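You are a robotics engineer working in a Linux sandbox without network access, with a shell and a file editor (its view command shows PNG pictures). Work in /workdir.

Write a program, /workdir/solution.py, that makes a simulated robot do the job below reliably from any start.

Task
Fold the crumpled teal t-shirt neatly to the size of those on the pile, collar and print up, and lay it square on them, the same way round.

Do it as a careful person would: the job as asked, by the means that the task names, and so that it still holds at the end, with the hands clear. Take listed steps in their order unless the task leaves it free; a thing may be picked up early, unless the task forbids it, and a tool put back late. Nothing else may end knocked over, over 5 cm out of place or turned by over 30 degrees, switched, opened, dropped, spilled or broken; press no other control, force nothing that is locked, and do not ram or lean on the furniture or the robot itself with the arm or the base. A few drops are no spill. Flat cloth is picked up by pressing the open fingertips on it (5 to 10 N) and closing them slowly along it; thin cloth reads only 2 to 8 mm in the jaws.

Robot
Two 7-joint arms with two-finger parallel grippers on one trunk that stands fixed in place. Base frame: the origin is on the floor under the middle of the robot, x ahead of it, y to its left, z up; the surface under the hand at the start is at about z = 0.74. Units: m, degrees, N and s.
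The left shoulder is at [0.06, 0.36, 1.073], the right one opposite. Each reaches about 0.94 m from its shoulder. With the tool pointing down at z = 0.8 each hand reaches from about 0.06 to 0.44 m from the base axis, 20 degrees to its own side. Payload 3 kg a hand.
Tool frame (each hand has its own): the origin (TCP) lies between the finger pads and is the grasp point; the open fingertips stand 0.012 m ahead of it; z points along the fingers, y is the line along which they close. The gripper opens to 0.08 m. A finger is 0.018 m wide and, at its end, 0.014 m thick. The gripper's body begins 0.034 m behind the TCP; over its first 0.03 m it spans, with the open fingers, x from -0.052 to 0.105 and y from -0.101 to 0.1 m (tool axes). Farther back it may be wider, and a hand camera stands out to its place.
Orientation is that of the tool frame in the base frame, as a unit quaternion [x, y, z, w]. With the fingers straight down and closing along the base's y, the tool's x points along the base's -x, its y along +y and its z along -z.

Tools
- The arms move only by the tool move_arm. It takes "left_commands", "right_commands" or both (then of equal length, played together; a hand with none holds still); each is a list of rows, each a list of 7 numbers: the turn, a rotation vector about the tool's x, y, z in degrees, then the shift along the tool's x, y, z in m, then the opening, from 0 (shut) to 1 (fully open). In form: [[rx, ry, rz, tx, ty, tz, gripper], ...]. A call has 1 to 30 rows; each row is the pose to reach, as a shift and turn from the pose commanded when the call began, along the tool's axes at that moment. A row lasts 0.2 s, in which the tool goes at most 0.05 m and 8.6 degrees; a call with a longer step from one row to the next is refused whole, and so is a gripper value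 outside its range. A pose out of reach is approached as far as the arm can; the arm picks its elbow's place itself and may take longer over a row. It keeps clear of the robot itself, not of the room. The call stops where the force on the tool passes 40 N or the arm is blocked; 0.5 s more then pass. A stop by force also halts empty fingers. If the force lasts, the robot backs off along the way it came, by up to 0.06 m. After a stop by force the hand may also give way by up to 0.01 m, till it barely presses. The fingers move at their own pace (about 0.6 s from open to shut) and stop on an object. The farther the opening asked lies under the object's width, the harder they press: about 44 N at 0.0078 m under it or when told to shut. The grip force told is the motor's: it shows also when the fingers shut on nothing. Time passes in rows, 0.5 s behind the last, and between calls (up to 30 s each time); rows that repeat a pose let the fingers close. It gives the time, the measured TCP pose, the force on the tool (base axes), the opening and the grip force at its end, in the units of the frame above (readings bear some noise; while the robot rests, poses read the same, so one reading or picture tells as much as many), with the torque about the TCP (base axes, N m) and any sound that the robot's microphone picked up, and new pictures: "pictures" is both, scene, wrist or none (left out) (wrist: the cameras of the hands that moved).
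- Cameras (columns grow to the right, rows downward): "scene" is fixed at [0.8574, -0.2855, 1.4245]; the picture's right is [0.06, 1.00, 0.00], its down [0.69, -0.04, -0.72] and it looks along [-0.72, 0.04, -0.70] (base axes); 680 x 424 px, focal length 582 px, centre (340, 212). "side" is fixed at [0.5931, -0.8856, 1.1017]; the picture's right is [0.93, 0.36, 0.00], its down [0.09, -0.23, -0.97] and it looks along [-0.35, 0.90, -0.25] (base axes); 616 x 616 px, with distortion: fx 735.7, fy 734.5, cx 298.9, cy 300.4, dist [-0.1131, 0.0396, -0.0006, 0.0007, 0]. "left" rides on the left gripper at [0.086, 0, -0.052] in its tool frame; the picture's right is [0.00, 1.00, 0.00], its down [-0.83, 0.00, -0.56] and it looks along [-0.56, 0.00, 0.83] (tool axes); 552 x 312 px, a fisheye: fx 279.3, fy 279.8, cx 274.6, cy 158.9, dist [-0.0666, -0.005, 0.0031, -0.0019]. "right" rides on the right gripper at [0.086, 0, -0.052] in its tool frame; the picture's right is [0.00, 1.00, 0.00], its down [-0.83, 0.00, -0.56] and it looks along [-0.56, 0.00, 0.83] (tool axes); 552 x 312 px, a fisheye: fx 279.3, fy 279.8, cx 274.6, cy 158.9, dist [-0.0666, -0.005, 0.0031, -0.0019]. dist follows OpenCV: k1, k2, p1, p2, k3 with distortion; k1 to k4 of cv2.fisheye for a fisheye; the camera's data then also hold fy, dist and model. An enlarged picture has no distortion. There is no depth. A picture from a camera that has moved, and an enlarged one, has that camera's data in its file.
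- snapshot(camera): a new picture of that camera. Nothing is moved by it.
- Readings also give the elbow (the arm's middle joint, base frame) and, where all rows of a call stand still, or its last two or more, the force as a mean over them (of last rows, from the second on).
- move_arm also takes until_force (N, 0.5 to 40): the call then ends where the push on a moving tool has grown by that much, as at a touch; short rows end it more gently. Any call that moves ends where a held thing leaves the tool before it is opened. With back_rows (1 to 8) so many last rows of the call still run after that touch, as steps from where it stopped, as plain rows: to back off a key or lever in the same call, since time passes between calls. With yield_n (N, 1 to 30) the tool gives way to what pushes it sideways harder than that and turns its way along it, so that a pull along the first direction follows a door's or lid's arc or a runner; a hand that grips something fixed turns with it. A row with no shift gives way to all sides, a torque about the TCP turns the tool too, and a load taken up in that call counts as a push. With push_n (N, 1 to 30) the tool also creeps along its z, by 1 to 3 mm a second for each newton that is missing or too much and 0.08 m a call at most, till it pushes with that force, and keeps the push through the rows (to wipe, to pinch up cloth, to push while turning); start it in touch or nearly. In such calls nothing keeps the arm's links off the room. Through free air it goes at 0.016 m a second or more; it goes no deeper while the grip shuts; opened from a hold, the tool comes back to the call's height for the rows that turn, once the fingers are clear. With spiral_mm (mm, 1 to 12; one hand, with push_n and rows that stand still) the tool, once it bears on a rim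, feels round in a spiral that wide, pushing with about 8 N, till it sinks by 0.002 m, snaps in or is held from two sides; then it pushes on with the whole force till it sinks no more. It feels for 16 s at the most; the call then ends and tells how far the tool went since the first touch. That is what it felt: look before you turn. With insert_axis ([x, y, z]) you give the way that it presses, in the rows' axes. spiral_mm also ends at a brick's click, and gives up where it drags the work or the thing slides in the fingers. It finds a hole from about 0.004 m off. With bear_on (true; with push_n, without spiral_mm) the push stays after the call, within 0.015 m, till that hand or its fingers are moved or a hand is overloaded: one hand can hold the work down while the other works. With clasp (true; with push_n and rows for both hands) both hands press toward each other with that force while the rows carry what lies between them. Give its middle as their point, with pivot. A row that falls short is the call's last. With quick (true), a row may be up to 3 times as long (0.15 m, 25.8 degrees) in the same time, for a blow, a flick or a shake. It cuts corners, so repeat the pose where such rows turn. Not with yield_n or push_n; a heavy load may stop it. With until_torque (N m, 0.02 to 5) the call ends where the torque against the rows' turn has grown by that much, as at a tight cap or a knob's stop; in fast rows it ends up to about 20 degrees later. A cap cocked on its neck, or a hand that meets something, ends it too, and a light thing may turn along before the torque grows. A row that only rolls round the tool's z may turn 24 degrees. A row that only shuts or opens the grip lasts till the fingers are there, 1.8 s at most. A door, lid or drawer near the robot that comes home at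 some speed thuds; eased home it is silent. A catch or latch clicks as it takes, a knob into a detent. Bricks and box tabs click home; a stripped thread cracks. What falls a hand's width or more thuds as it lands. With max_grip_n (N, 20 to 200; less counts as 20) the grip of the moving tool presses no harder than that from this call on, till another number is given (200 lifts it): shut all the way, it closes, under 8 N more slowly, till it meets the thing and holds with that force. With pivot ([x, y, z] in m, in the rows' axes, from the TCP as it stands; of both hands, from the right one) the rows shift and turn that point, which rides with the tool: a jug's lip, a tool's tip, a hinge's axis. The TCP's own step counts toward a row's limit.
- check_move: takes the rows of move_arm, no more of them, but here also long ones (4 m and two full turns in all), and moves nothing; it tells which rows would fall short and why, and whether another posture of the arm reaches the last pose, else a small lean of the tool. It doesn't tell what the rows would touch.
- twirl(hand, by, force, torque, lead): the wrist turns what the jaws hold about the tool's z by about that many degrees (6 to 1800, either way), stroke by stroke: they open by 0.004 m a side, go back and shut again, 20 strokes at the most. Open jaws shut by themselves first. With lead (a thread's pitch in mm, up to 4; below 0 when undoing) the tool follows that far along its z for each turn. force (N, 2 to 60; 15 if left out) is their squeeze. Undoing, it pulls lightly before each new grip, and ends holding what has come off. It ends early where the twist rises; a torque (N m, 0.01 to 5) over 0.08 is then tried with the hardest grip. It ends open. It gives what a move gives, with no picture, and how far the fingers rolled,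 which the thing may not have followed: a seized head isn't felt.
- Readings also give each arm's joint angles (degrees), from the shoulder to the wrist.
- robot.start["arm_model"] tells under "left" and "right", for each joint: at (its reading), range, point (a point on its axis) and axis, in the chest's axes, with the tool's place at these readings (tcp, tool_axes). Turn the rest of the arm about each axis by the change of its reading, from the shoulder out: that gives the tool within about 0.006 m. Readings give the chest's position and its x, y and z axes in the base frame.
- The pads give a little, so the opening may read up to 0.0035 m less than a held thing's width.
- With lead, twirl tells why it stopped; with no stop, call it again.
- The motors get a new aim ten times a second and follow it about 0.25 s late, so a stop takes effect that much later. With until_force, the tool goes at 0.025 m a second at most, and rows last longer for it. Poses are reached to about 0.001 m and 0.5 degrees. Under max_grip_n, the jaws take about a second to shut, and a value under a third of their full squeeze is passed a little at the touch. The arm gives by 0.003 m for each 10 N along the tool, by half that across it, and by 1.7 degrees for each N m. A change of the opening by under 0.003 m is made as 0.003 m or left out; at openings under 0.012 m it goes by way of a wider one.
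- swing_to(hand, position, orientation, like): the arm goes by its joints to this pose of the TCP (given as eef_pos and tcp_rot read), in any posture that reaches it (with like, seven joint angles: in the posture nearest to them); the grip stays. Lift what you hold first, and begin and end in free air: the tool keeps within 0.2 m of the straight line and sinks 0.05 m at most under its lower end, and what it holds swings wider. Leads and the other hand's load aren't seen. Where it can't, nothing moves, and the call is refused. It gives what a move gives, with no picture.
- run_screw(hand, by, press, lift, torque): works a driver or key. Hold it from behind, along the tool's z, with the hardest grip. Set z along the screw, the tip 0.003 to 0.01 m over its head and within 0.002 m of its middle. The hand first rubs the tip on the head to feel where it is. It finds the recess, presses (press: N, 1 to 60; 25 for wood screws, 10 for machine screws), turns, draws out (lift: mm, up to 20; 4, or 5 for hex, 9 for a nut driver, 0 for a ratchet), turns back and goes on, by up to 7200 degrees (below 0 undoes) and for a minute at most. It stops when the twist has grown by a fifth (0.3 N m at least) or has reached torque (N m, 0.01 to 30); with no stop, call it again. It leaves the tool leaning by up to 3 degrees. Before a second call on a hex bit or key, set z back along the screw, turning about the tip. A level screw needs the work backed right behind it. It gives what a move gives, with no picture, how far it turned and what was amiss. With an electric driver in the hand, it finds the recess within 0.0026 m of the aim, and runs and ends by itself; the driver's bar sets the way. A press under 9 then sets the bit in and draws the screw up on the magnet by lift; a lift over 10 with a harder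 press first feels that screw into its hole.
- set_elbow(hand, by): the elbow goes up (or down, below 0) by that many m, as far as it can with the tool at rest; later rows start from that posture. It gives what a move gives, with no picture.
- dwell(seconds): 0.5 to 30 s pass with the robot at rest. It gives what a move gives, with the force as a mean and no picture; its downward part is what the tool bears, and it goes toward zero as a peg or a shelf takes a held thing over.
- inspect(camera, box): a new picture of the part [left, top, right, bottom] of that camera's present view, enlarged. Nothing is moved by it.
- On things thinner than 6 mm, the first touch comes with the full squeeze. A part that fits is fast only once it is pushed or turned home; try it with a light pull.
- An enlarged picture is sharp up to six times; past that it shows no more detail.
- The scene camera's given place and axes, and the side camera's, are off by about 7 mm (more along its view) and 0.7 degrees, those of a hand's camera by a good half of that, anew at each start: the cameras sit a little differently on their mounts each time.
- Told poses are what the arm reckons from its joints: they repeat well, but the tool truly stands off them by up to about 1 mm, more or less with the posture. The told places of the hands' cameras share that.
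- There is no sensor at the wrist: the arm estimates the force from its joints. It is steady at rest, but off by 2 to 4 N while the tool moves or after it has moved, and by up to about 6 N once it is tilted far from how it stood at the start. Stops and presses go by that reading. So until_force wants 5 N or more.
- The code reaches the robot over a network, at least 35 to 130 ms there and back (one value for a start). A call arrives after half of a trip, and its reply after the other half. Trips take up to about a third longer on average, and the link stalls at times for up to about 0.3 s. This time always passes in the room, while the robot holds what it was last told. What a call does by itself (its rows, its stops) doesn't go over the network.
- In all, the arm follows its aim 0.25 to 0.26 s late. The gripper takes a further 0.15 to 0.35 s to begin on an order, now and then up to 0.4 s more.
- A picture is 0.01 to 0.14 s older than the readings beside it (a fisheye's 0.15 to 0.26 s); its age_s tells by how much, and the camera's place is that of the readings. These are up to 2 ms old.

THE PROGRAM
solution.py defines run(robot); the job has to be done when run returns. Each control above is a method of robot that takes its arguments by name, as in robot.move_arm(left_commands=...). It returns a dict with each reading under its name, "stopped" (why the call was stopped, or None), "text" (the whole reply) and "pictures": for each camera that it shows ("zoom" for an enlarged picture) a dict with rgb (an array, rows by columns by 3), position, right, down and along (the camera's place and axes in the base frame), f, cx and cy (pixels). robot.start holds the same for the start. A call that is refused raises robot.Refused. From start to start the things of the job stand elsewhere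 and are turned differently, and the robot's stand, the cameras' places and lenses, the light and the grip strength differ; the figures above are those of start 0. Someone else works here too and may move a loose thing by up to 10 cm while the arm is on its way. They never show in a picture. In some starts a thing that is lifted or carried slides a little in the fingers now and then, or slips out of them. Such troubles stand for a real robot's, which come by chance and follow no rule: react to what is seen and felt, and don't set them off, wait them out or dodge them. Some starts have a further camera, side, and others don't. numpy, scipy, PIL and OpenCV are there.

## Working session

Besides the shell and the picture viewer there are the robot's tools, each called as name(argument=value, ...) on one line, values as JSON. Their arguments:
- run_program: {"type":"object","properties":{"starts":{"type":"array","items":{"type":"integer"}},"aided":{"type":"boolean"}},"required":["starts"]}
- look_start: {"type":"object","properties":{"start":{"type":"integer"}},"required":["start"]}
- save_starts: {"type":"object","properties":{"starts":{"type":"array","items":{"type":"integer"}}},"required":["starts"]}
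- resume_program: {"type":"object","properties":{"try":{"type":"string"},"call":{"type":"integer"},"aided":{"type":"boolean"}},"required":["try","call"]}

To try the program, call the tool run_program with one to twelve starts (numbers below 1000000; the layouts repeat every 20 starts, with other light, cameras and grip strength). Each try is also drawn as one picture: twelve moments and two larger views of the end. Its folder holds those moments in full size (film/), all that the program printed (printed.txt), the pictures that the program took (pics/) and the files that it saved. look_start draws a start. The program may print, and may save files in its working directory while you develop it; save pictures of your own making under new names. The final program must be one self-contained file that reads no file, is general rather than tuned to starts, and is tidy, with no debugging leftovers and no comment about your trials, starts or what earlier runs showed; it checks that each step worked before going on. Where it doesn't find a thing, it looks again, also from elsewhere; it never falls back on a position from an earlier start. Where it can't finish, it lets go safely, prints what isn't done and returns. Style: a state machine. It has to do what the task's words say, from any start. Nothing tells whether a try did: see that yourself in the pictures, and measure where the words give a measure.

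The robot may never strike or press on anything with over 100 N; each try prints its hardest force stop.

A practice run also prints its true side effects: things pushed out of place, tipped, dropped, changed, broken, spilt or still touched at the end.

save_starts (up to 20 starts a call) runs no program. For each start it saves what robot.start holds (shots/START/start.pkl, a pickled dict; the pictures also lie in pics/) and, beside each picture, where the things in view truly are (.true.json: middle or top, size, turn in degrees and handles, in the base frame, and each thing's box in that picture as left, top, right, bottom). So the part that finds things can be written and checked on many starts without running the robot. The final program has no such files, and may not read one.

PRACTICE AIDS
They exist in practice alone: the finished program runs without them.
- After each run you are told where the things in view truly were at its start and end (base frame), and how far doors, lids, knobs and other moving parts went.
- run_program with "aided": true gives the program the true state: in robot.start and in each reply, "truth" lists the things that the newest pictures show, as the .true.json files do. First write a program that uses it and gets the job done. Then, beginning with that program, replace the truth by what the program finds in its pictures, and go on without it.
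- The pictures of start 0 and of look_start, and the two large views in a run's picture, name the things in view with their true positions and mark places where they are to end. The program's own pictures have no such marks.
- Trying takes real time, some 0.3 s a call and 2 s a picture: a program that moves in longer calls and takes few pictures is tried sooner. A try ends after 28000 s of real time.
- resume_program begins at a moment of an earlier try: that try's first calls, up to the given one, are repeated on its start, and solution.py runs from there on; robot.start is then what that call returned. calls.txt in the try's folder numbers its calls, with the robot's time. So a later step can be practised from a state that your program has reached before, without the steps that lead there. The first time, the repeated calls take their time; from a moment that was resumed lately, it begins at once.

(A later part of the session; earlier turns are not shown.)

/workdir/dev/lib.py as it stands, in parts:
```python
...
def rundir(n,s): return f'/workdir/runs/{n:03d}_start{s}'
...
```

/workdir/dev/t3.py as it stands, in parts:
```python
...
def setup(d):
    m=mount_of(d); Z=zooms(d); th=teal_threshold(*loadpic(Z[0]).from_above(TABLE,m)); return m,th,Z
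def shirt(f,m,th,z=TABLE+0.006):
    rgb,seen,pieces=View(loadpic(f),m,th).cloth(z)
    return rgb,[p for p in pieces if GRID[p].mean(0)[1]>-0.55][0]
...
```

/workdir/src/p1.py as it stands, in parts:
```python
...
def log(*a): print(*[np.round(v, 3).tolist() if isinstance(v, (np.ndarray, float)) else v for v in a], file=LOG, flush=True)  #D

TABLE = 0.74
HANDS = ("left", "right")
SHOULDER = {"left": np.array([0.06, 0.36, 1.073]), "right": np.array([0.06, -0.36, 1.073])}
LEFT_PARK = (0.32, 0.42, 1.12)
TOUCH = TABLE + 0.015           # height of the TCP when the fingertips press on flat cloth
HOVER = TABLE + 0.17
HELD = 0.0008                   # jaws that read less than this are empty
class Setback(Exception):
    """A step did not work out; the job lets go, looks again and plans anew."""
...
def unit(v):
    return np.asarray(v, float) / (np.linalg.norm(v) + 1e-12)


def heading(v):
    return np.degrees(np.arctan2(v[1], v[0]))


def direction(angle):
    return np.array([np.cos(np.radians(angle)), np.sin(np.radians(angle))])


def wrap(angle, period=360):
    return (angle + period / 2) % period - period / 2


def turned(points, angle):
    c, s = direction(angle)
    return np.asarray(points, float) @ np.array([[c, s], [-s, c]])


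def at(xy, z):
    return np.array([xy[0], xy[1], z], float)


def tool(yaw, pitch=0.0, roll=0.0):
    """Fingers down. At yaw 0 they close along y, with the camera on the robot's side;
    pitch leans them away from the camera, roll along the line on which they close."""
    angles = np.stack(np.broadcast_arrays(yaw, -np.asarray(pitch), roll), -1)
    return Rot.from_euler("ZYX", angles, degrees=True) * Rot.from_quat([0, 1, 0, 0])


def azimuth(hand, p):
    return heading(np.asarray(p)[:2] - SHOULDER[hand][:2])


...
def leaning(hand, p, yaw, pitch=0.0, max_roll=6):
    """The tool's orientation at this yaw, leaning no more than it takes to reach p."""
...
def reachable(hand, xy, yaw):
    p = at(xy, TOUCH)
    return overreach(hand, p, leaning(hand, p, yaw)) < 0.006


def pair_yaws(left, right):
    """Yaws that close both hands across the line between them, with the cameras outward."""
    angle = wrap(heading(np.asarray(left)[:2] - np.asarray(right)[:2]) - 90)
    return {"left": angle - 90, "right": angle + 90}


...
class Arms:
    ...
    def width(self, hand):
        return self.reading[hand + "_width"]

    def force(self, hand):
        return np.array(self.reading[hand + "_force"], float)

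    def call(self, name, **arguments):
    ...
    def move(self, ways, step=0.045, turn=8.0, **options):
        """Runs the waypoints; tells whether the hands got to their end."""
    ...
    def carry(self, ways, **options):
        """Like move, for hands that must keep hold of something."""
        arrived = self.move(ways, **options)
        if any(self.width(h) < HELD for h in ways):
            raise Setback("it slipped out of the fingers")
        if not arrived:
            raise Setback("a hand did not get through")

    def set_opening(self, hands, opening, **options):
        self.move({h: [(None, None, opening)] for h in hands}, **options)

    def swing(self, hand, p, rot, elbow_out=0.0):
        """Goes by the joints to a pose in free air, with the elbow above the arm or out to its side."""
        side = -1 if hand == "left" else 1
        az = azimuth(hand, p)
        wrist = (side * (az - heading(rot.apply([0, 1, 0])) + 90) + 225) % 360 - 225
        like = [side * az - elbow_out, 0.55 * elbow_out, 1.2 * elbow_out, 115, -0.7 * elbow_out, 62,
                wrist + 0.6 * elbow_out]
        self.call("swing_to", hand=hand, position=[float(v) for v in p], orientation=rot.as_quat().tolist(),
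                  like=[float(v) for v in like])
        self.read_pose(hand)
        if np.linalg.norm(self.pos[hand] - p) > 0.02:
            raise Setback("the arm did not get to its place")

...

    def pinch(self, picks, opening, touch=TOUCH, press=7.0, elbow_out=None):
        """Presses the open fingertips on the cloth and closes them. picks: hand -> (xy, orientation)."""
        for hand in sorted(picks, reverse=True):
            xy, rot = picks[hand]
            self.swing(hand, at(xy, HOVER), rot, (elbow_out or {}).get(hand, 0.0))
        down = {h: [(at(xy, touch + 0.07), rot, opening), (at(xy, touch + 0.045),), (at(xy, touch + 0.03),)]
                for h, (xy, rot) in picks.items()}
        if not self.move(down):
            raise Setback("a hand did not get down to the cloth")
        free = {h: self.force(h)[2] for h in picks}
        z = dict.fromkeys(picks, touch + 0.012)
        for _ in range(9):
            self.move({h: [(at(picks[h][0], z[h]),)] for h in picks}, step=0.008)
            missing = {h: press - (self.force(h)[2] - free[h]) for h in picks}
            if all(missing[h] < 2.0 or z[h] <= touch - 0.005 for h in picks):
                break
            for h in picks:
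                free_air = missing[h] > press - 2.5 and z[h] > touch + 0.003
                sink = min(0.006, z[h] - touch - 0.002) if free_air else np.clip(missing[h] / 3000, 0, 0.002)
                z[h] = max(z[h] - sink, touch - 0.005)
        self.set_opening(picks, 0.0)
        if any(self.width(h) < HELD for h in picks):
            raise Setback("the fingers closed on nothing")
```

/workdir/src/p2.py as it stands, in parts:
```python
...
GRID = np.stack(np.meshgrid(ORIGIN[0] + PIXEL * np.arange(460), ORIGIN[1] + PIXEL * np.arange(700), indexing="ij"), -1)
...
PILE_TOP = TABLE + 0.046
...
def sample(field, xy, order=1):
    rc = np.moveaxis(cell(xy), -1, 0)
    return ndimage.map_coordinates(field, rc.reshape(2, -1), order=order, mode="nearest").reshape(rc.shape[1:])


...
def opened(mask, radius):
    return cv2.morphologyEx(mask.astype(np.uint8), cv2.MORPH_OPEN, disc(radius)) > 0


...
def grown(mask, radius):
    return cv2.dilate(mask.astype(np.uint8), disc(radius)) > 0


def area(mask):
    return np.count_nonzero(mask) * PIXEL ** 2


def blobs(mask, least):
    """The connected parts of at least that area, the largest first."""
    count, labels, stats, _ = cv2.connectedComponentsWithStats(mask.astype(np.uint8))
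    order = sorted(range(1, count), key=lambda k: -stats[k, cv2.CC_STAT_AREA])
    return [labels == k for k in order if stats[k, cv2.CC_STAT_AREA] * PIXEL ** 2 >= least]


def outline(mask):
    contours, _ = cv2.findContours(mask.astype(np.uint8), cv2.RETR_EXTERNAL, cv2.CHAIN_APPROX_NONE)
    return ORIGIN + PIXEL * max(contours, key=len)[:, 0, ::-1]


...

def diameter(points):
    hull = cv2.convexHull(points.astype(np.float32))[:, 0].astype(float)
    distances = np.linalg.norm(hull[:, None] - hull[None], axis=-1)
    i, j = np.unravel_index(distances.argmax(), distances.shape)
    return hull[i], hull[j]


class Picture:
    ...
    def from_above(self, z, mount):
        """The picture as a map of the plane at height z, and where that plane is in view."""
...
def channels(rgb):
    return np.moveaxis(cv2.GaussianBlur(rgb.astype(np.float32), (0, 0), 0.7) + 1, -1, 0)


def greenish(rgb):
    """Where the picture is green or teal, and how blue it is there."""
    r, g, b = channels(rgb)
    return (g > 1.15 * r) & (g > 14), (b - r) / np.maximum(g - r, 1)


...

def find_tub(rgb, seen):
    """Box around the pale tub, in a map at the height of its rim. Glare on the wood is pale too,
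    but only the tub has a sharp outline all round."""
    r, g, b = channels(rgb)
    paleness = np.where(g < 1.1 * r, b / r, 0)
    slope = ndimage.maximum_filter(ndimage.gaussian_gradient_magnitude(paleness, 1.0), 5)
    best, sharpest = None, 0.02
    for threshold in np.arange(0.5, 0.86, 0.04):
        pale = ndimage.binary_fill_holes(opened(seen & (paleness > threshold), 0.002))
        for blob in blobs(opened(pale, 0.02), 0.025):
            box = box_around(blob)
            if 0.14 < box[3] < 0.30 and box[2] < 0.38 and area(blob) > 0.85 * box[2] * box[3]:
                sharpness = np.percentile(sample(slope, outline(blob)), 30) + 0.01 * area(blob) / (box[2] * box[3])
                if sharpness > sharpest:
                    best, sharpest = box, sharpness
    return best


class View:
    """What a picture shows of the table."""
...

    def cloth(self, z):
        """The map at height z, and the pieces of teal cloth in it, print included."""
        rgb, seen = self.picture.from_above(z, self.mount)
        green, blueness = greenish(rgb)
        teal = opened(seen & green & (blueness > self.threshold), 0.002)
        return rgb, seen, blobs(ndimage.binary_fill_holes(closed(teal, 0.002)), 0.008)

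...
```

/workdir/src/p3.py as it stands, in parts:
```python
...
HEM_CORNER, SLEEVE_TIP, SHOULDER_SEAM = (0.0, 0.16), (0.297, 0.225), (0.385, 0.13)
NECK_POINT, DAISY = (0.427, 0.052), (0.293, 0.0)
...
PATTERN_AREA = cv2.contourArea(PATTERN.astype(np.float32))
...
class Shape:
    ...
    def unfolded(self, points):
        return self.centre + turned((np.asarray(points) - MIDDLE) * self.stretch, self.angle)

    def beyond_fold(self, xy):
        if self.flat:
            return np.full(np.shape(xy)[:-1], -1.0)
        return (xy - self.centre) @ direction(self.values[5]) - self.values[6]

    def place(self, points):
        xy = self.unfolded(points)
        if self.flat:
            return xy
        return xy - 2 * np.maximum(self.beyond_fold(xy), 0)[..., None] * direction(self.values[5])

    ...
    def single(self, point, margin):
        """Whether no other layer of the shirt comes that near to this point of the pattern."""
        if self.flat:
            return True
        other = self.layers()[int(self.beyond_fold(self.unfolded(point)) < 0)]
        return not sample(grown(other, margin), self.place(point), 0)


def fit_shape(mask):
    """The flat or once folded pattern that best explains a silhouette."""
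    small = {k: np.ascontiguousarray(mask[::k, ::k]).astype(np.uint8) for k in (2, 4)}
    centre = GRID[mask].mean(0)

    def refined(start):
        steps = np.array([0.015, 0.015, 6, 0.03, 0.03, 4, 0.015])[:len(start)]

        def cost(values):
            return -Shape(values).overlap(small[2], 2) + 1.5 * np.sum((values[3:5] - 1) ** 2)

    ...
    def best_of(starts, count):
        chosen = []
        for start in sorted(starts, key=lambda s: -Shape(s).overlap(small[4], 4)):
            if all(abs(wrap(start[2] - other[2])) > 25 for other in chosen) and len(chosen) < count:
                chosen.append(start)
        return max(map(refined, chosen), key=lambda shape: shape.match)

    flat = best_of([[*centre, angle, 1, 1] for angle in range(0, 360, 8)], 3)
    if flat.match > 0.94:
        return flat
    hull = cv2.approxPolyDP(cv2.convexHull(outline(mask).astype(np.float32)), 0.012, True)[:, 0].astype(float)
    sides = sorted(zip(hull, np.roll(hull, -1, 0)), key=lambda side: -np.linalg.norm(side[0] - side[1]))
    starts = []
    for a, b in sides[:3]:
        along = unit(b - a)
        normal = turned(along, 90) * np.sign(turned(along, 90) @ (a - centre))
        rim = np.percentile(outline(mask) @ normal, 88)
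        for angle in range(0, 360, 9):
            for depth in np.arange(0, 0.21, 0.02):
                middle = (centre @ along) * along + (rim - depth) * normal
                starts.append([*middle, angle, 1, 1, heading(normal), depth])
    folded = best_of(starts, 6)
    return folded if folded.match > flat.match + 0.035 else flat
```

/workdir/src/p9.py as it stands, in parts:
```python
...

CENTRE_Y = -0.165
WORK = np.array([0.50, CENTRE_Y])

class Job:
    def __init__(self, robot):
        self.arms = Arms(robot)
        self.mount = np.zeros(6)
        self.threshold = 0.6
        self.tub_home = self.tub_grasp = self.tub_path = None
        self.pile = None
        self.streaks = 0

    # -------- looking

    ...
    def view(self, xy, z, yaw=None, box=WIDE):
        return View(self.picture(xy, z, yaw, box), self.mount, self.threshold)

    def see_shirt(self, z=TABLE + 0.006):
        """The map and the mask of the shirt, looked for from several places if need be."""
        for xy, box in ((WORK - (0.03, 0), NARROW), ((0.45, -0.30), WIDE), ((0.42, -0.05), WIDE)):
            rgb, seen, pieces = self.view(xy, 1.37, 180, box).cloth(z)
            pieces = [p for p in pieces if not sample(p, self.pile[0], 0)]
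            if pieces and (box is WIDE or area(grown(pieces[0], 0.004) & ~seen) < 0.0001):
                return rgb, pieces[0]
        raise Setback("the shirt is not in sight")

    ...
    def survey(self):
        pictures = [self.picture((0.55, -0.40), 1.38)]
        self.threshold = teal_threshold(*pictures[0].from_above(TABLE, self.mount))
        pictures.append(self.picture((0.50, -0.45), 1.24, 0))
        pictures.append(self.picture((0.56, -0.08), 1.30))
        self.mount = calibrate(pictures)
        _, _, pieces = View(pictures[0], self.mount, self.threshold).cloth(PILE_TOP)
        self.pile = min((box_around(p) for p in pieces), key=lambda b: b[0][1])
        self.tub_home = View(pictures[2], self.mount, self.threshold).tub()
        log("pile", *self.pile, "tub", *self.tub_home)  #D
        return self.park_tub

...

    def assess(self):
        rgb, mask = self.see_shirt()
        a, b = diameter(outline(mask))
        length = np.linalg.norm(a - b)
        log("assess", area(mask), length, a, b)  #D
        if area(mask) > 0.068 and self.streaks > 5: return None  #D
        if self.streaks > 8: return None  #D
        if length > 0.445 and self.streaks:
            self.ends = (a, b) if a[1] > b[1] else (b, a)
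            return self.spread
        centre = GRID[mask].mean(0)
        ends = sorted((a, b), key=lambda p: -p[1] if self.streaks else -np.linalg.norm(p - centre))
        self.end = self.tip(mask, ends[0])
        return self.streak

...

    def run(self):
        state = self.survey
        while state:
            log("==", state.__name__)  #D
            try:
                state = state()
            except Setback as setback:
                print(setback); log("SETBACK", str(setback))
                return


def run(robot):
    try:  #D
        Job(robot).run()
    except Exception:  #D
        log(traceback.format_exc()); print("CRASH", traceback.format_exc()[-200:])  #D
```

View /workdir/dev/t.png

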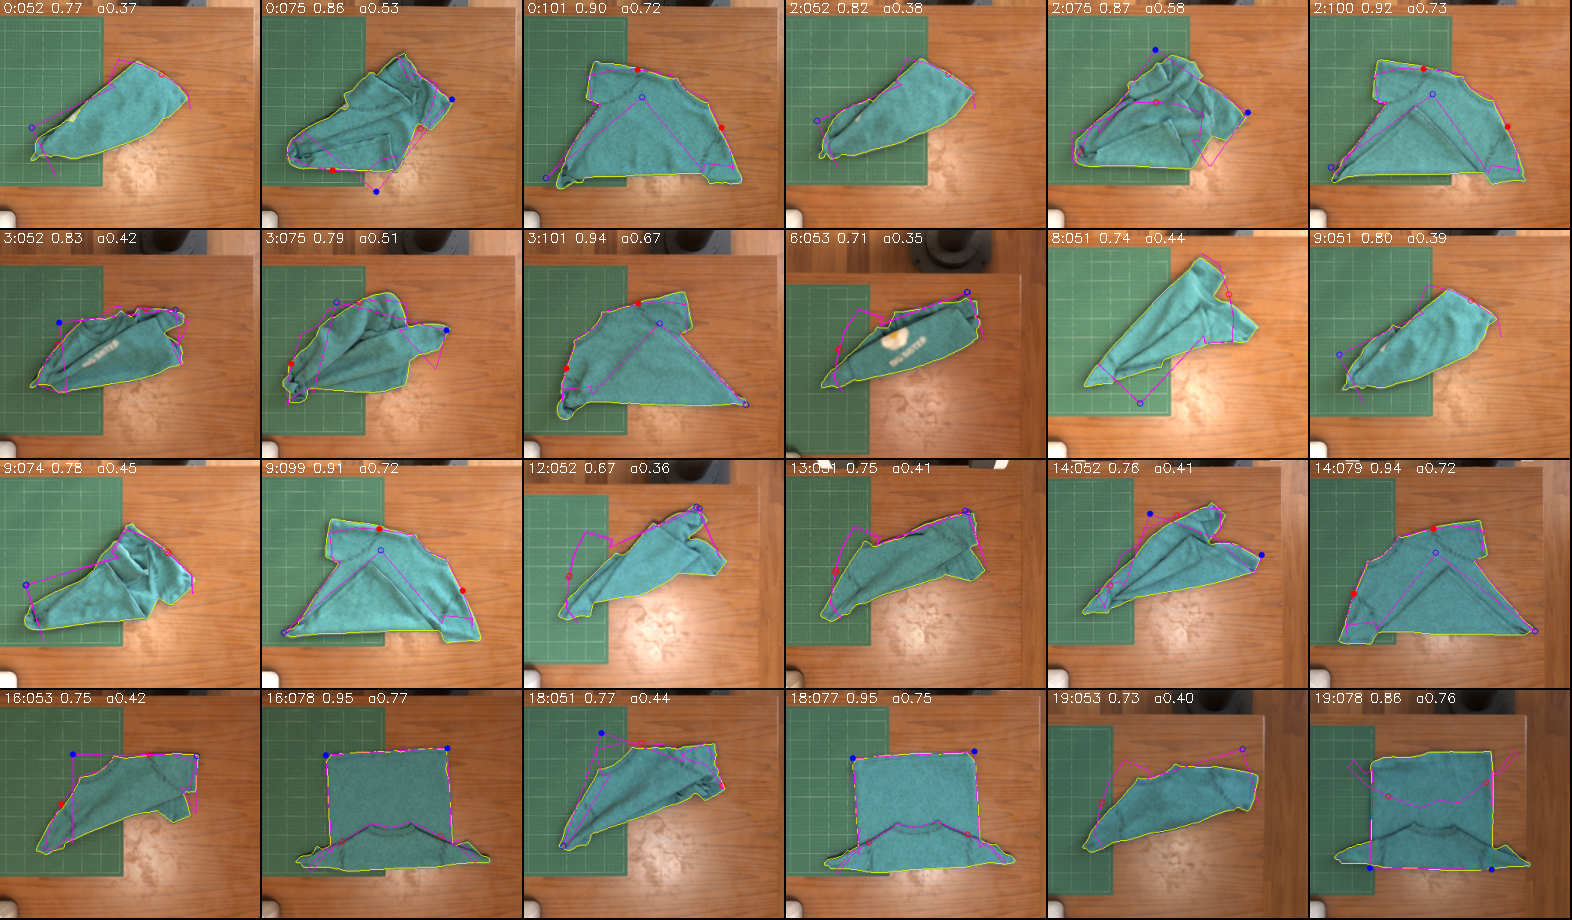

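```bash
cd /workdir; python3 - <<'E'
s=open('src/p1.py').read()
i=s.index('    def pinch(')
s=s[:i]+'''    def pinch(self, picks, opening, surface=TABLE, elbow_out=None):
        """Sets the open fingertips on the cloth, never as low as the surface under it, and closes them.
        picks: hand -> (xy, orientation)."""
        for hand in sorted(picks, reverse=True):
            xy, rot = picks[hand]
            self.swing(hand, at(xy, HOVER), rot, (elbow_out or {}).get(hand, 0.0))
        floor = {h: surface + 0.0015 + fingertip_depth(rot, opening) for h, (_, rot) in picks.items()}
        gap = dict.fromkeys(picks, 0.03)

        def go_down(**options):
            return self.move({h: [(at(xy, floor[h] + gap[h]), rot, opening)] for h, (xy, rot) in picks.items()},
                             **options)

        if not go_down(step=0.035):
            raise Setback("a hand did not get down to the cloth")
        free = {h: self.force(h)[2] for h in picks}
        for sink in (0.02, 0.006, 0.002, 0.002, 0.002):
            push = {h: self.force(h)[2] - free[h] for h in picks}
            going = [h for h in picks if push[h] < 5 and gap[h] > 0]
            if not going:
                break
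            for h in going:
                gap[h] = max(0, gap[h] - (sink if push[h] < 3 or sink > 0.01 else min(sink, 0.002)))
            go_down(step=0.01)
        if not self.move({h: [(None, None, 0.0)] for h in picks}):
            self.move({h: [(at(xy, floor[h] + gap[h] + 0.002), rot), (None, None, 0.0)]
                       for h, (xy, rot) in picks.items()})
        if any(self.width(h) < HELD for h in picks):
            raise Setback("the fingers closed on nothing")

    def let_go(self):
        """Lowers whatever the hands hold to the table and opens them."""
        holding = [h for h in HANDS if self.grip[h] < 0.2 and self.width(h) >= HELD]
        high = [h for h in holding if self.pos[h][2] > TABLE + 0.14]
        if high:
            self.move({h: [(at(np.clip(self.pos[h][:2] + (0.1, 0), (0.45, -0.40), (0.62, -0.05)), TABLE + 0.08),)]
                       for h in high} if len(holding) == 1 else
                      {h: [(at(self.pos[h][:2] + (np.clip(0.55 - self.pos["right"][0], 0, 0.2), 0), TABLE + 0.08),)]
                       for h in holding})
        self.set_opening(HANDS, 0.7, max_grip_n=200)

'''
s=s.replace('''def azimuth(hand, p):''','''def fingertip_depth(rot, opening):
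    """How far the lowest corner of the open fingertips is below the TCP."""
    down = rot.inv().apply([0, 0, -1])
    return abs(down) @ (0.009, 0.04 * opening + 0.007, 0.012)


def azimuth(hand, p):''')
s=s.replace('''def pair_yaws(left, right):
    """Yaws that close both hands across the line between them, with the cameras outward."""
    angle = wrap(heading(np.asarray(left)[:2] - np.asarray(right)[:2]) - 90)
    return {"left": angle - 90, "right": angle + 90}
''','''def pair_angle(points):
    """The turn of the line between the hands: 0 with the left hand on the left, 90 with it nearer."""
    return wrap(heading(points["left"][:2] - points["right"][:2]) - 90)


def pair_ways(poses, pitch=0.0):
    """Waypoints of both hands for poses (middle, height, pair angle, span) of the line between them.
    The fingers close across that line and the cameras point outward."""
    ways = {h: [] for h in HANDS}
    for middle, z, angle, span in poses:
        for h in HANDS:
            p = at(np.add(middle, turned([0, SIDE[h] * span / 2], angle)), z)
            ways[h].append((p, leaning(h, p, angle - 90 * SIDE[h], pitch, 30 if z > TABLE + 0.1 else 14)))
    return ways
''')
s=s.replace('HANDS = ("left", "right")\n','HANDS = ("left", "right")\nSIDE = {"left": 1, "right": -1}\n')
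s=s.replace('''        side = -1 if hand == "left" else 1
        az''','''        side = -SIDE[hand]
        az''')
open('src/p1.py','w').write(s)

s=open('src/p2.py').read()
s=s.replace('''    def cloth(self, z):
        """The map at height z, and the pieces of teal cloth in it, print included."""''','''    def cloth(self, z, ignore=False):
        """The map at height z, where it is in view, and the pieces of teal cloth in it, print included."""''')
s=s.replace('teal = opened(seen & green & (blueness > self.threshold), 0.002)','teal = opened(seen & green & (blueness > self.threshold) & np.logical_not(ignore), 0.002)')
s=s.replace('''def find_tub(''','''def print_on(rgb, mask):
    """The white and yellow of the print on a piece of cloth."""
    r, g, b = channels(rgb)
    cloth = np.median(r[mask] / g[mask])
    return mask & (r / g > 0.45 * cloth + 0.52) & (g > np.median(g[mask])) & (g > 0.62 * r)


def find_tub(''')
s=s.replace('''def diameter(points):''','''def inside_box(centre, angle, length, width):
    return np.all(abs(turned(GRID - centre, -angle)) < (length / 2, width / 2), -1)


def nearest(points, xy):
    return points[np.argmin(np.linalg.norm(points - xy, axis=-1))]


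def diameter(points):''')
open('src/p2.py','w').write(s)

s=open('src/p3.py').read()
s=s.replace('''            if all(abs(wrap(start[2] - other[2])) > 25 for other in chosen) and len(chosen) < count:
                chosen.append(start)''','''            if len(chosen) < count and all(abs(wrap(start[2] - c[2])) > 25 or start[5:6] != c[5:6] for c in chosen):
                chosen.append(start)''')
s=s.replace('folded = best_of(starts, 6)','folded = best_of(starts, 10)').replace("for depth in np.arange(0, 0.21, 0.02):","for depth in np.arange(0, 0.18, 0.015):").replace('rim = np.percentile(outline(mask) @ normal, 88)','rim = np.percentile(edge @ normal, 85)')
s=s.replace('''    hull = cv2.approxPolyDP(cv2.convexHull(outline(mask).astype(np.float32)), 0.012, True)''','''    edge = outline(mask)
    hull = cv2.approxPolyDP(cv2.convexHull(edge.astype(np.float32)), 0.02, True)''')
s=s.replace('''

def fit_shape(mask):''','''
    def wearers_left(self, white):
        """The side (1 or -1) of the pattern that is the wearer's left, or None if the print can't tell."""
        spots = DAISY + np.array([r * direction(a) for r in (0.015, 0.026) for a in range(0, 360, 30)])
        xy = self.unfolded(spots)
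        layers = self.layers()
        for index in range(len(layers)):
            clear = (self.beyond_fold(xy) > 0) == index
            if not self.flat:
                clear &= ~sample(grown(layers[1 - index], 0.008), self.place(spots), 0)
            if clear.mean() > 0.2:
                front_up = sample(grown(white, 0.012), self.place(spots)[clear], 0).mean() > 0.3
                return (-1 if front_up else 1) * (-1 if index else 1)
        return None


def fit_shape(mask):''')
open('src/p3.py','w').write(s)

s=open('src/p9.py').read()
s=s.replace("CENTRE_Y = -0.165","CENTRE_Y = -0.17")
s=s.replace('''            rgb, seen, pieces = self.view(xy, 1.37, 180, box).cloth(z)
            pieces = [p for p in pieces if not sample(p, self.pile[0], 0)]
''','''            rgb, seen, pieces = self.view(xy, 1.37, 180, box).cloth(z, inside_box(*self.pile[:2], 0.29, 0.25))
''')
s=s.replace('''        _, _, pieces = View(pictures[0], self.mount, self.threshold).cloth(PILE_TOP)
''','''        rgb, seen = pictures[1].from_above(TABLE, self.mount)
        mat = blobs(opened(greenish(rgb)[0] & seen, 0.01), 0.05)
        self.hem_x = max(0.315, np.percentile(GRID[mat[0]][:, 0], 1) - 0.012) if mat else 0.355
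        log("hem_x", self.hem_x)  #D
        _, _, pieces = View(pictures[0], self.mount, self.threshold).cloth(PILE_TOP)
''')
i=s.index('    def assess(self):'); j=s.index('    def run(self):')
s=s[:i]+'''    def on_table(self, xy):
        return xy[0] > self.hem_x - 0.02 and xy[1] < 0.06

    def assess(self):
        """Chooses the next step that brings the shirt nearer to lying flat, back up, collar away."""
        self.rounds += 1
        if self.rounds > 9: return None  #D
        rgb, mask = self.see_shirt()
        log("assess", area(mask) / PATTERN_AREA)  #D
        if area(mask) > 0.55 * PATTERN_AREA:
            shape = fit_shape(mask)
            left = shape.wearers_left(print_on(rgb, mask))
            log("shape", shape.values, shape.match, left)  #D
            if shape.flat and left == 1 and abs(shape.angle) < 12 and shape.match > 0.92:
                return None
            if shape.match > 0.885 and self.plan_lay(shape, mask, left):
                return self.lay
        a, b = diameter(outline(mask))
        log("ends", a, b, np.linalg.norm(a - b))  #D
        if np.linalg.norm(a - b) > 0.44 and self.last_step == self.streak:
            a, b = (a, b) if a[1] > b[1] else (b, a)
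            points = {"left": a + 0.016 * unit(b - a), "right": b + 0.016 * unit(a - b)}
            if self.can_pinch(points):
                self.plan = points, np.linalg.norm(points["left"] - points["right"]) + 0.01, "tips"
                return self.lay
        centre = GRID[mask].mean(0)
        edge = outline(mask)
        edge = edge[[self.on_table(p) and 0.29 < np.linalg.norm(p - SHOULDER["right"][:2]) < 0.78 for p in edge]]
        if not len(edge):
            raise Setback("the shirt is out of reach")
        away_from = STREAK_END if self.last_step == self.streak else centre
        self.plan = tip(mask, edge[np.argmax(np.linalg.norm(edge - away_from, axis=1))])
        return self.streak

    def can_pinch(self, points):
        angle = pair_angle(points)
        return abs(angle) < 108 and all(
            self.on_table(points[h]) and reachable(h, points[h], angle - 90 * SIDE[h]) for h in HANDS)

    def plan_lay(self, shape, mask, left):
        """Finds a free pair of corners. The left hand must get the wearer's left shoulder for the
        back to come up; if it can't, the shirt is first laid sideways, where the hands can change over."""
        edge = outline(mask)
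        for kind, corner, inward in (("shoulders", SHOULDER_SEAM, (-0.008, -0.004)), ("hem", HEM_CORNER, (0.010, -0.016))):
            sides = {side: np.multiply(corner, (1, side)) for side in (1, -1)}
            if not all(shape.single(point, 0.02) for point in sides.values()):
                continue
            places = {side: nearest(edge, shape.place(point)) + shape.place(point + np.multiply(inward, (1, side)))
                      - shape.place(point) for side, point in sides.items()}
            options = [(side, {"left": places[side], "right": places[-side]}) for side in (1, -1)]
            options = [option for option in options if self.can_pinch(option[1])]
            if options:
                side, points = min(options, key=lambda option: (option[0] != left, abs(pair_angle(option[1]))))
                span = 2 * (corner[1] + inward[1])
                if kind == "shoulders":
                    span = np.clip(np.linalg.norm(points["left"] - points["right"]), span - 0.02, span + 0.02)
                self.plan = points, span + 0.004, "sideways" if kind == "shoulders" and left == -side else kind
                return True
        return False

    def streak(self):
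        """Lets the shirt hang from one tip and draws it out along the table."""
        arms = self.arms
        xy, out = self.plan
        yaw = azimuth("right", xy) + 45 + wrap(out - azimuth("right", xy) - 45, 180)
        arms.pinch({"right": (xy, leaning("right", at(xy, TOUCH), yaw))}, 0.6)
        arms.carry({"right": [(at(xy, TABLE + 0.12),), (at((xy + (0.36, 0.07)) / 2, 1.10), tool(90)),
                              (np.array([0.36, 0.07, 1.28]), tool(118))]})
        arms.carry({"right": [(at(STREAK_END, TOUCH + 0.012),)]})
        arms.set_opening(["right"], 0.6)
        self.last_step = self.streak
        return self.assess

    def lay(self):
        """Lets the shirt hang from both hands and draws it over the table as they come down."""
        arms = self.arms
        points, span, kind = self.plan
        log("lay", kind, points["left"], points["right"], span)  #D
        self.last_step = self.lay
        angle = pair_angle(points)
        middle, apart = (points["left"] + points["right"]) / 2, np.linalg.norm(points["left"] - points["right"])
        far = "right" if angle > 0 else "left"
        arms.pinch({h: (points[h], leaning(h, at(points[h], TOUCH), angle - 90 * SIDE[h])) for h in HANDS},
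                   0.6 if kind == "tips" else 0.5, elbow_out={far: np.interp(abs(angle), (45, 90), (0, 35))})
        low, y = TOUCH + 0.008, CENTRE_Y
        hang, *down = {
            "tips": [((0.36, y - 0.02), 1.15, 0), ((0.34, y - 0.02), 1.04, 0), ((0.66, y - 0.02), low, 0)],
            "hem": [((0.33, y), 1.22, 0), ((0.30, y), 1.16, 0), ((0.72, y), 0.79, 0), ((0.745, y), low, 0)],
            "shoulders": [((0.33, y), 1.18, 0), ((0.28, y), 1.12, 0), ((self.hem_x + 0.35, y), 0.79, 0),
                          ((self.hem_x + 0.378, y), low, 0)],
            "sideways": [((0.42, -0.33), 1.18, 50), ((0.42, -0.35), 1.12, 55), ((0.48, -0.18), 0.94, 72),
                         ((0.495, -0.04), 0.80, 84), ((0.495, -0.01), low, 85)]}[kind]
        up = [(middle + f * (hang[0] - middle), TABLE + 0.1 + f * (hang[1] - TABLE - 0.1),
               angle + f * (hang[2] - angle), min(apart, span) + f ** 2 * (span - min(apart, span)))
              for f in np.linspace(0, 1, 4)]
        arms.carry(pair_ways(up))
        arms.call("dwell", seconds=0.5)
        arms.carry(pair_ways([(*pose, span) for pose in down]))
        arms.set_opening(HANDS, 0.45)
        return self.assess

'''+s[j:]
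s=s.replace("        self.streaks = 0\n","        self.hem_x = self.plan = self.last_step = None\n        self.rounds = 0\n")
s=s.replace('''                print(setback); log("SETBACK", str(setback))
                return
''','''                log("SETBACK", str(setback))  #D
                self.arms.let_go()
                self.last_step = None
                state = self.assess
''')
s=s.replace('''

class Job:''','''STREAK_END = np.array([0.62, -0.42])


def tip(mask, point, inset=0.016):
    """A place to pinch near the point of a tip, and the heading of that tip."""
    out = unit(point - GRID[mask & (np.linalg.norm(GRID - point, axis=-1) < 0.05)].mean(0))
    return point - inset * out, heading(out)


class Job:''')
open('src/p9.py','w').write(s)
E
python3 dev/t3.py 22 6:None 0.6; cat src/p*.py > solution.py; python3 - <<'E'
import sys; sys.path.insert(0,'/workdir/dev')
from t3 import *
for s in (0,3,16,19):
    m,th,Z=setup(rundir(22,s)); rgb,mask=shirt(Z[-1],m,th); S=fit_shape(mask); l=S.wearers_left(print_on(rgb,mask))
    J=Job.__new__(Job); J.hem_x=0.315; print(s,round(S.match,2),l,J.plan_lay(S,mask,l),J.plan)
E
```

```text
0.6242475509643555 0.13797699710536016
0 0.9 None True ({'left': array([ 0.56414183, -0.01586702]), 'right': array([ 0.40881111, -0.22118706])}, np.float64(0.26145669540990124), 'shoulders')
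3 0.94 1 True ({'left': array([ 0.41849617, -0.21769283]), 'right': array([ 0.58134512, -0.3998564 ])}, np.float64(0.24834268246943902), 'sideways')
16 0.95 None True ({'left': array([ 0.38674978, -0.05343432]), 'right': array([ 0.40300142, -0.32748484])}, 0.29200000000000004, 'hem')
19 0.94 None True ({'left': array([ 0.39241137, -0.06363388]), 'right': array([ 0.41539343, -0.33773413])}, 0.29200000000000004, 'hem')
```

run_program(starts=[0,2,3,6,8,9,12,13,14,16,18,19], aided=true)

```text
start 0: the program ran to its end; ended at 176 s after 88 calls; force stops 0; side effects: none; picture: runs/023_start0/film.png
truly, at the start (base frame, m): teal t-shirt middle [0.447, -0.359, 0.772], its own corners (two of the hem, then the upper outer ends) [[0.526, -0.354, 0.741], [0.454, -0.363, 0.741], [0.398, -0.261, 0.741], [0.502, -0.436, 0.741]], the middle of its top edge [0.363, -0.337, 0.745], 20% lying open; washing tub middle [0.595, -0.02, 0.775], turned 17.0 degrees
truly, at the end (base frame, m): teal t-shirt middle [0.554, -0.171, 0.745], its own corners (two of the hem, then the upper outer ends) [[0.377, -0.327, 0.742], [0.369, -0.011, 0.742], [0.635, -0.031, 0.741], [0.632, -0.342, 0.748]], the middle of its top edge [0.746, -0.17, 0.742], 88% lying open

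start 2: the program ran to its end; ended at 287 s after 155 calls; force stops 0; side effects: child tee is still touched; picture: runs/023_start2/film.png
truly, at the start (base frame, m): teal t-shirt middle [0.447, -0.259, 0.772], its own corners (two of the hem, then the upper outer ends) [[0.526, -0.254, 0.741], [0.454, -0.263, 0.741], [0.398, -0.161, 0.741], [0.502, -0.336, 0.741]], the middle of its top edge [0.363, -0.237, 0.745], 20% lying open; folded t-shirt middle [0.463, -0.678, 0.777], turned -91.0 degrees; folded t-shirt middle [0.473, -0.676, 0.756], turned -93.0 degrees; pile board middle [0.468, -0.673, 0.743], turned -92.0 degrees; washing tub middle [0.636, 0.079, 0.775], turned -14.0 degrees
truly, at the end (base frame, m): teal t-shirt middle [0.569, -0.177, 0.748], its own corners (two of the hem, then the upper outer ends) [[0.476, -0.225, 0.753], [0.672, -0.426, 0.758], [0.379, -0.284, 0.743], [0.655, 0.035, 0.746]], the middle of its top edge [0.472, -0.05, 0.746], 60% lying open; washing tub middle [0.883, -0.622, 0.775], turned -90.0 degrees; folded t-shirt middle [0.473, -0.676, 0.756], turned -93.0 degrees; pile board middle [0.468, -0.673, 0.743], turned -92.0 degrees; folded t-shirt middle [0.463, -0.678, 0.777], turned -91.0 degrees

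start 3: the program ran to its end; ended at 178 s after 88 calls; force stops 0; side effects: none; picture: runs/023_start3/film.png
truly, at the start (base frame, m): teal t-shirt middle [0.497, -0.359, 0.772], its own corners (two of the hem, then the upper outer ends) [[0.576, -0.354, 0.741], [0.504, -0.363, 0.741], [0.448, -0.261, 0.741], [0.552, -0.436, 0.741]], the middle of its top edge [0.413, -0.337, 0.745], 20% lying open; folded t-shirt middle [0.472, -0.759, 0.777], turned -114.0 degrees; folded t-shirt middle [0.481, -0.754, 0.756], turned -116.0 degrees; pile board middle [0.478, -0.757, 0.743], turned -115.0 degrees; washing tub middle [0.667, -0.022, 0.775], turned 6.0 degrees
truly, at the end (base frame, m): teal t-shirt middle [0.55, -0.167, 0.746], its own corners (two of the hem, then the upper outer ends) [[0.382, -0.333, 0.742], [0.395, -0.038, 0.742], [0.62, -0.032, 0.741], [0.633, -0.31, 0.751]], the middle of its top edge [0.738, -0.159, 0.742], 86% lying open

start 6: the program ran to its end; ended at 142 s after 71 calls; force stops 0; side effects: none; picture: runs/023_start6/film.png
truly, at the start (base frame, m): teal t-shirt middle [0.547, -0.409, 0.772], its own corners (two of the hem, then the upper outer ends) [[0.626, -0.404, 0.741], [0.554, -0.413, 0.741], [0.498, -0.311, 0.741], [0.602, -0.486, 0.741]], the middle of its top edge [0.463, -0.387, 0.745], 20% lying open; washing tub middle [0.744, -0.051, 0.775], turned -9.0 degrees
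truly, at the end (base frame, m): teal t-shirt middle [0.585, -0.167, 0.745], its own corners (two of the hem, then the upper outer ends) [[0.348, -0.307, 0.742], [0.375, 0.01, 0.749], [0.674, 0.0, 0.742], [0.64, -0.326, 0.744]], the middle of its top edge [0.777, -0.185, 0.742], 92% lying open

start 8: the program ran to its end; ended at 318 s after 158 calls; force stops 0; side effects: child tee is still touched; picture: runs/023_start8/film.png
truly, at the start (base frame, m): teal t-shirt middle [0.453, -0.291, 0.772], its own corners (two of the hem, then the upper outer ends) [[0.374, -0.295, 0.741], [0.446, -0.286, 0.741], [0.503, -0.389, 0.741], [0.398, -0.214, 0.741]], the middle of its top edge [0.537, -0.313, 0.745], 20% lying open; folded t-shirt middle [0.477, -0.704, 0.777], turned -58.0 degrees; folded t-shirt middle [0.483, -0.699, 0.756], turned -61.0 degrees; pile board middle [0.479, -0.698, 0.743], turned -60.0 degrees; washing tub middle [0.613, 0.027, 0.775], turned -6.0 degrees
truly, at the end (base frame, m): teal t-shirt middle [0.529, -0.236, 0.755], its own corners (two of the hem, then the upper outer ends) [[0.618, -0.415, 0.771], [0.56, -0.258, 0.741], [0.52, -0.038, 0.748], [0.465, -0.181, 0.784]], the middle of its top edge [0.427, -0.142, 0.762], 45% lying open; folded t-shirt middle [0.483, -0.699, 0.756], turned -61.0 degrees; pile board middle [0.479, -0.698, 0.743], turned -60.0 degrees; folded t-shirt middle [0.477, -0.704, 0.777], turned -58.0 degrees; washing tub middle [0.881, -0.617, 0.775], turned -90.0 degrees

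start 9: the program ran to its end; ended at 166 s after 88 calls; force stops 0; side effects: none; picture: runs/023_start9/film.png
truly, at the start (base frame, m): teal t-shirt middle [0.447, -0.309, 0.772], its own corners (two of the hem, then the upper outer ends) [[0.526, -0.304, 0.741], [0.454, -0.313, 0.741], [0.398, -0.211, 0.741], [0.502, -0.386, 0.741]], the middle of its top edge [0.363, -0.287, 0.745], 20% lying open; washing tub middle [0.616, 0.018, 0.775], turned 17.0 degrees; folded t-shirt middle [0.502, -0.736, 0.777], turned -67.0 degrees; folded t-shirt middle [0.509, -0.729, 0.756], turned -69.0 degrees; pile board middle [0.505, -0.73, 0.743], turned -68.0 degrees
truly, at the end (base frame, m): teal t-shirt middle [0.55, -0.165, 0.746], its own corners (two of the hem, then the upper outer ends) [[0.37, -0.325, 0.741], [0.371, -0.013, 0.741], [0.594, 0.016, 0.749], [0.647, -0.338, 0.743]], the middle of its top edge [0.743, -0.151, 0.742], 88% lying open

start 12: the program ran to its end; ended at 311 s after 163 calls; force stops 0; side effects: child tee is still touched; picture: runs/023_start12/film.png
truly, at the start (base frame, m): teal t-shirt middle [0.503, -0.391, 0.772], its own corners (two of the hem, then the upper outer ends) [[0.424, -0.395, 0.741], [0.496, -0.386, 0.741], [0.553, -0.489, 0.741], [0.448, -0.314, 0.741]], the middle of its top edge [0.587, -0.413, 0.745], 20% lying open; washing tub middle [0.651, -0.058, 0.775], turned -6.0 degrees
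truly, at the end (base frame, m): teal t-shirt middle [0.552, -0.169, 0.745], its own corners (two of the hem, then the upper outer ends) [[0.375, -0.336, 0.742], [0.37, -0.027, 0.741], [0.596, -0.031, 0.752], [0.638, -0.332, 0.741]], the middle of its top edge [0.741, -0.156, 0.742], 86% lying open; washing tub middle [0.881, -0.62, 0.775], turned -90.0 degrees

start 13: the program ran to its end; ended at 308 s after 158 calls; force stops 0; side effects: child tee is still touched; picture: runs/023_start13/film.png
truly, at the start (base frame, m): teal t-shirt middle [0.453, -0.391, 0.772], its own corners (two of the hem, then the upper outer ends) [[0.374, -0.395, 0.741], [0.446, -0.386, 0.741], [0.503, -0.489, 0.741], [0.398, -0.314, 0.741]], the middle of its top edge [0.537, -0.413, 0.745], 20% lying open; washing tub middle [0.668, -0.054, 0.775], turned 8.0 degrees
truly, at the end (base frame, m): teal t-shirt middle [0.604, -0.161, 0.751], its own corners (two of the hem, then the upper outer ends) [[0.463, -0.225, 0.742], [0.66, -0.43, 0.76], [0.557, -0.11, 0.76], [0.671, 0.062, 0.757]], the middle of its top edge [0.527, -0.023, 0.742], 44% lying open; washing tub middle [0.881, -0.617, 0.775], turned -90.0 degrees; folded t-shirt middle [0.491, -0.821, 0.756], turned -82.0 degrees; pile board middle [0.484, -0.828, 0.743], turned -81.0 degrees; folded t-shirt middle [0.48, -0.833, 0.777], turned -79.0 degrees

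start 14: the program ran to its end; ended at 308 s after 161 calls; force stops 0; side effects: child tee is still touched; picture: runs/023_start14/film.png
truly, at the start (base frame, m): teal t-shirt middle [0.453, -0.391, 0.772], its own corners (two of the hem, then the upper outer ends) [[0.374, -0.395, 0.741], [0.446, -0.386, 0.741], [0.503, -0.489, 0.741], [0.398, -0.314, 0.741]], the middle of its top edge [0.537, -0.413, 0.745], 20% lying open; washing tub middle [0.622, -0.07, 0.775], turned -12.0 degrees
truly, at the end (base frame, m): teal t-shirt middle [0.479, -0.143, 0.747], its own corners (two of the hem, then the upper outer ends) [[0.337, -0.237, 0.742], [0.601, -0.384, 0.75], [0.652, -0.087, 0.741], [0.315, -0.028, 0.741]], the middle of its top edge [0.495, 0.006, 0.758], 79% lying open

start 16: the program ran to its end; ended at 244 s after 118 calls; force stops 0; side effects: none; picture: runs/023_start16/film.png
truly, at the start (base frame, m): teal t-shirt middle [0.453, -0.291, 0.772], its own corners (two of the hem, then the upper outer ends) [[0.374, -0.295, 0.741], [0.446, -0.286, 0.741], [0.503, -0.389, 0.741], [0.398, -0.214, 0.741]], the middle of its top edge [0.537, -0.313, 0.745], 20% lying open; folded t-shirt middle [0.465, -0.71, 0.777], turned -86.0 degrees; folded t-shirt middle [0.477, -0.703, 0.756], turned -89.0 degrees; washing tub middle [0.591, 0.04, 0.775], turned 10.0 degrees; pile board middle [0.47, -0.705, 0.743], turned -87.0 degrees
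truly, at the end (base frame, m): teal t-shirt middle [0.548, -0.182, 0.747], its own corners (two of the hem, then the upper outer ends) [[0.402, -0.3, 0.742], [0.375, -0.016, 0.741], [0.636, -0.02, 0.748], [0.585, -0.365, 0.746]], the middle of its top edge [0.74, -0.194, 0.742], 82% lying open

start 18: the program ran to its end; ended at 296 s after 158 calls; force stops 0; side effects: child tee is still touched; picture: runs/023_start18/film.png
truly, at the start (base frame, m): teal t-shirt middle [0.453, -0.341, 0.772], its own corners (two of the hem, then the upper outer ends) [[0.374, -0.345, 0.741], [0.446, -0.336, 0.741], [0.503, -0.439, 0.741], [0.398, -0.264, 0.741]], the middle of its top edge [0.537, -0.363, 0.745], 20% lying open; washing tub middle [0.634, -0.004, 0.775], turned 10.0 degrees; folded t-shirt middle [0.461, -0.748, 0.777], turned -93.0 degrees; folded t-shirt middle [0.471, -0.748, 0.756], turned -95.0 degrees; pile board middle [0.466, -0.744, 0.743], turned -94.0 degrees
truly, at the end (base frame, m): teal t-shirt middle [0.584, -0.209, 0.747], its own corners (two of the hem, then the upper outer ends) [[0.655, 0.059, 0.746], [0.467, -0.082, 0.75], [0.55, -0.399, 0.749], [0.411, -0.174, 0.748]], the middle of its top edge [0.565, -0.379, 0.742], 57% lying open; washing tub middle [0.881, -0.619, 0.775], turned -90.0 degrees; folded t-shirt middle [0.471, -0.748, 0.756], turned -95.0 degrees; pile board middle [0.466, -0.744, 0.743], turned -94.0 degrees; folded t-shirt middle [0.461, -0.748, 0.777], turned -93.0 degrees

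start 19: the program ran to its end; ended at 286 s after 156 calls; force stops 0; side effects: none; picture: runs/023_start19/film.png
truly, at the start (base frame, m): teal t-shirt middle [0.503, -0.441, 0.772], its own corners (two of the hem, then the upper outer ends) [[0.424, -0.445, 0.741], [0.496, -0.436, 0.741], [0.553, -0.539, 0.741], [0.448, -0.364, 0.741]], the middle of its top edge [0.587, -0.463, 0.745], 20% lying open; washing tub middle [0.672, -0.119, 0.775], turned 9.0 degrees
truly, at the end (base frame, m): teal t-shirt middle [0.56, -0.187, 0.746], its own corners (two of the hem, then the upper outer ends) [[0.391, -0.018, 0.741], [0.353, -0.322, 0.744], [0.661, -0.427, 0.753], [0.652, 0.051, 0.751]], the middle of its top edge [0.583, -0.194, 0.746], 73% lying open; washing tub middle [0.882, -0.619, 0.775], turned -90.0 degrees
```

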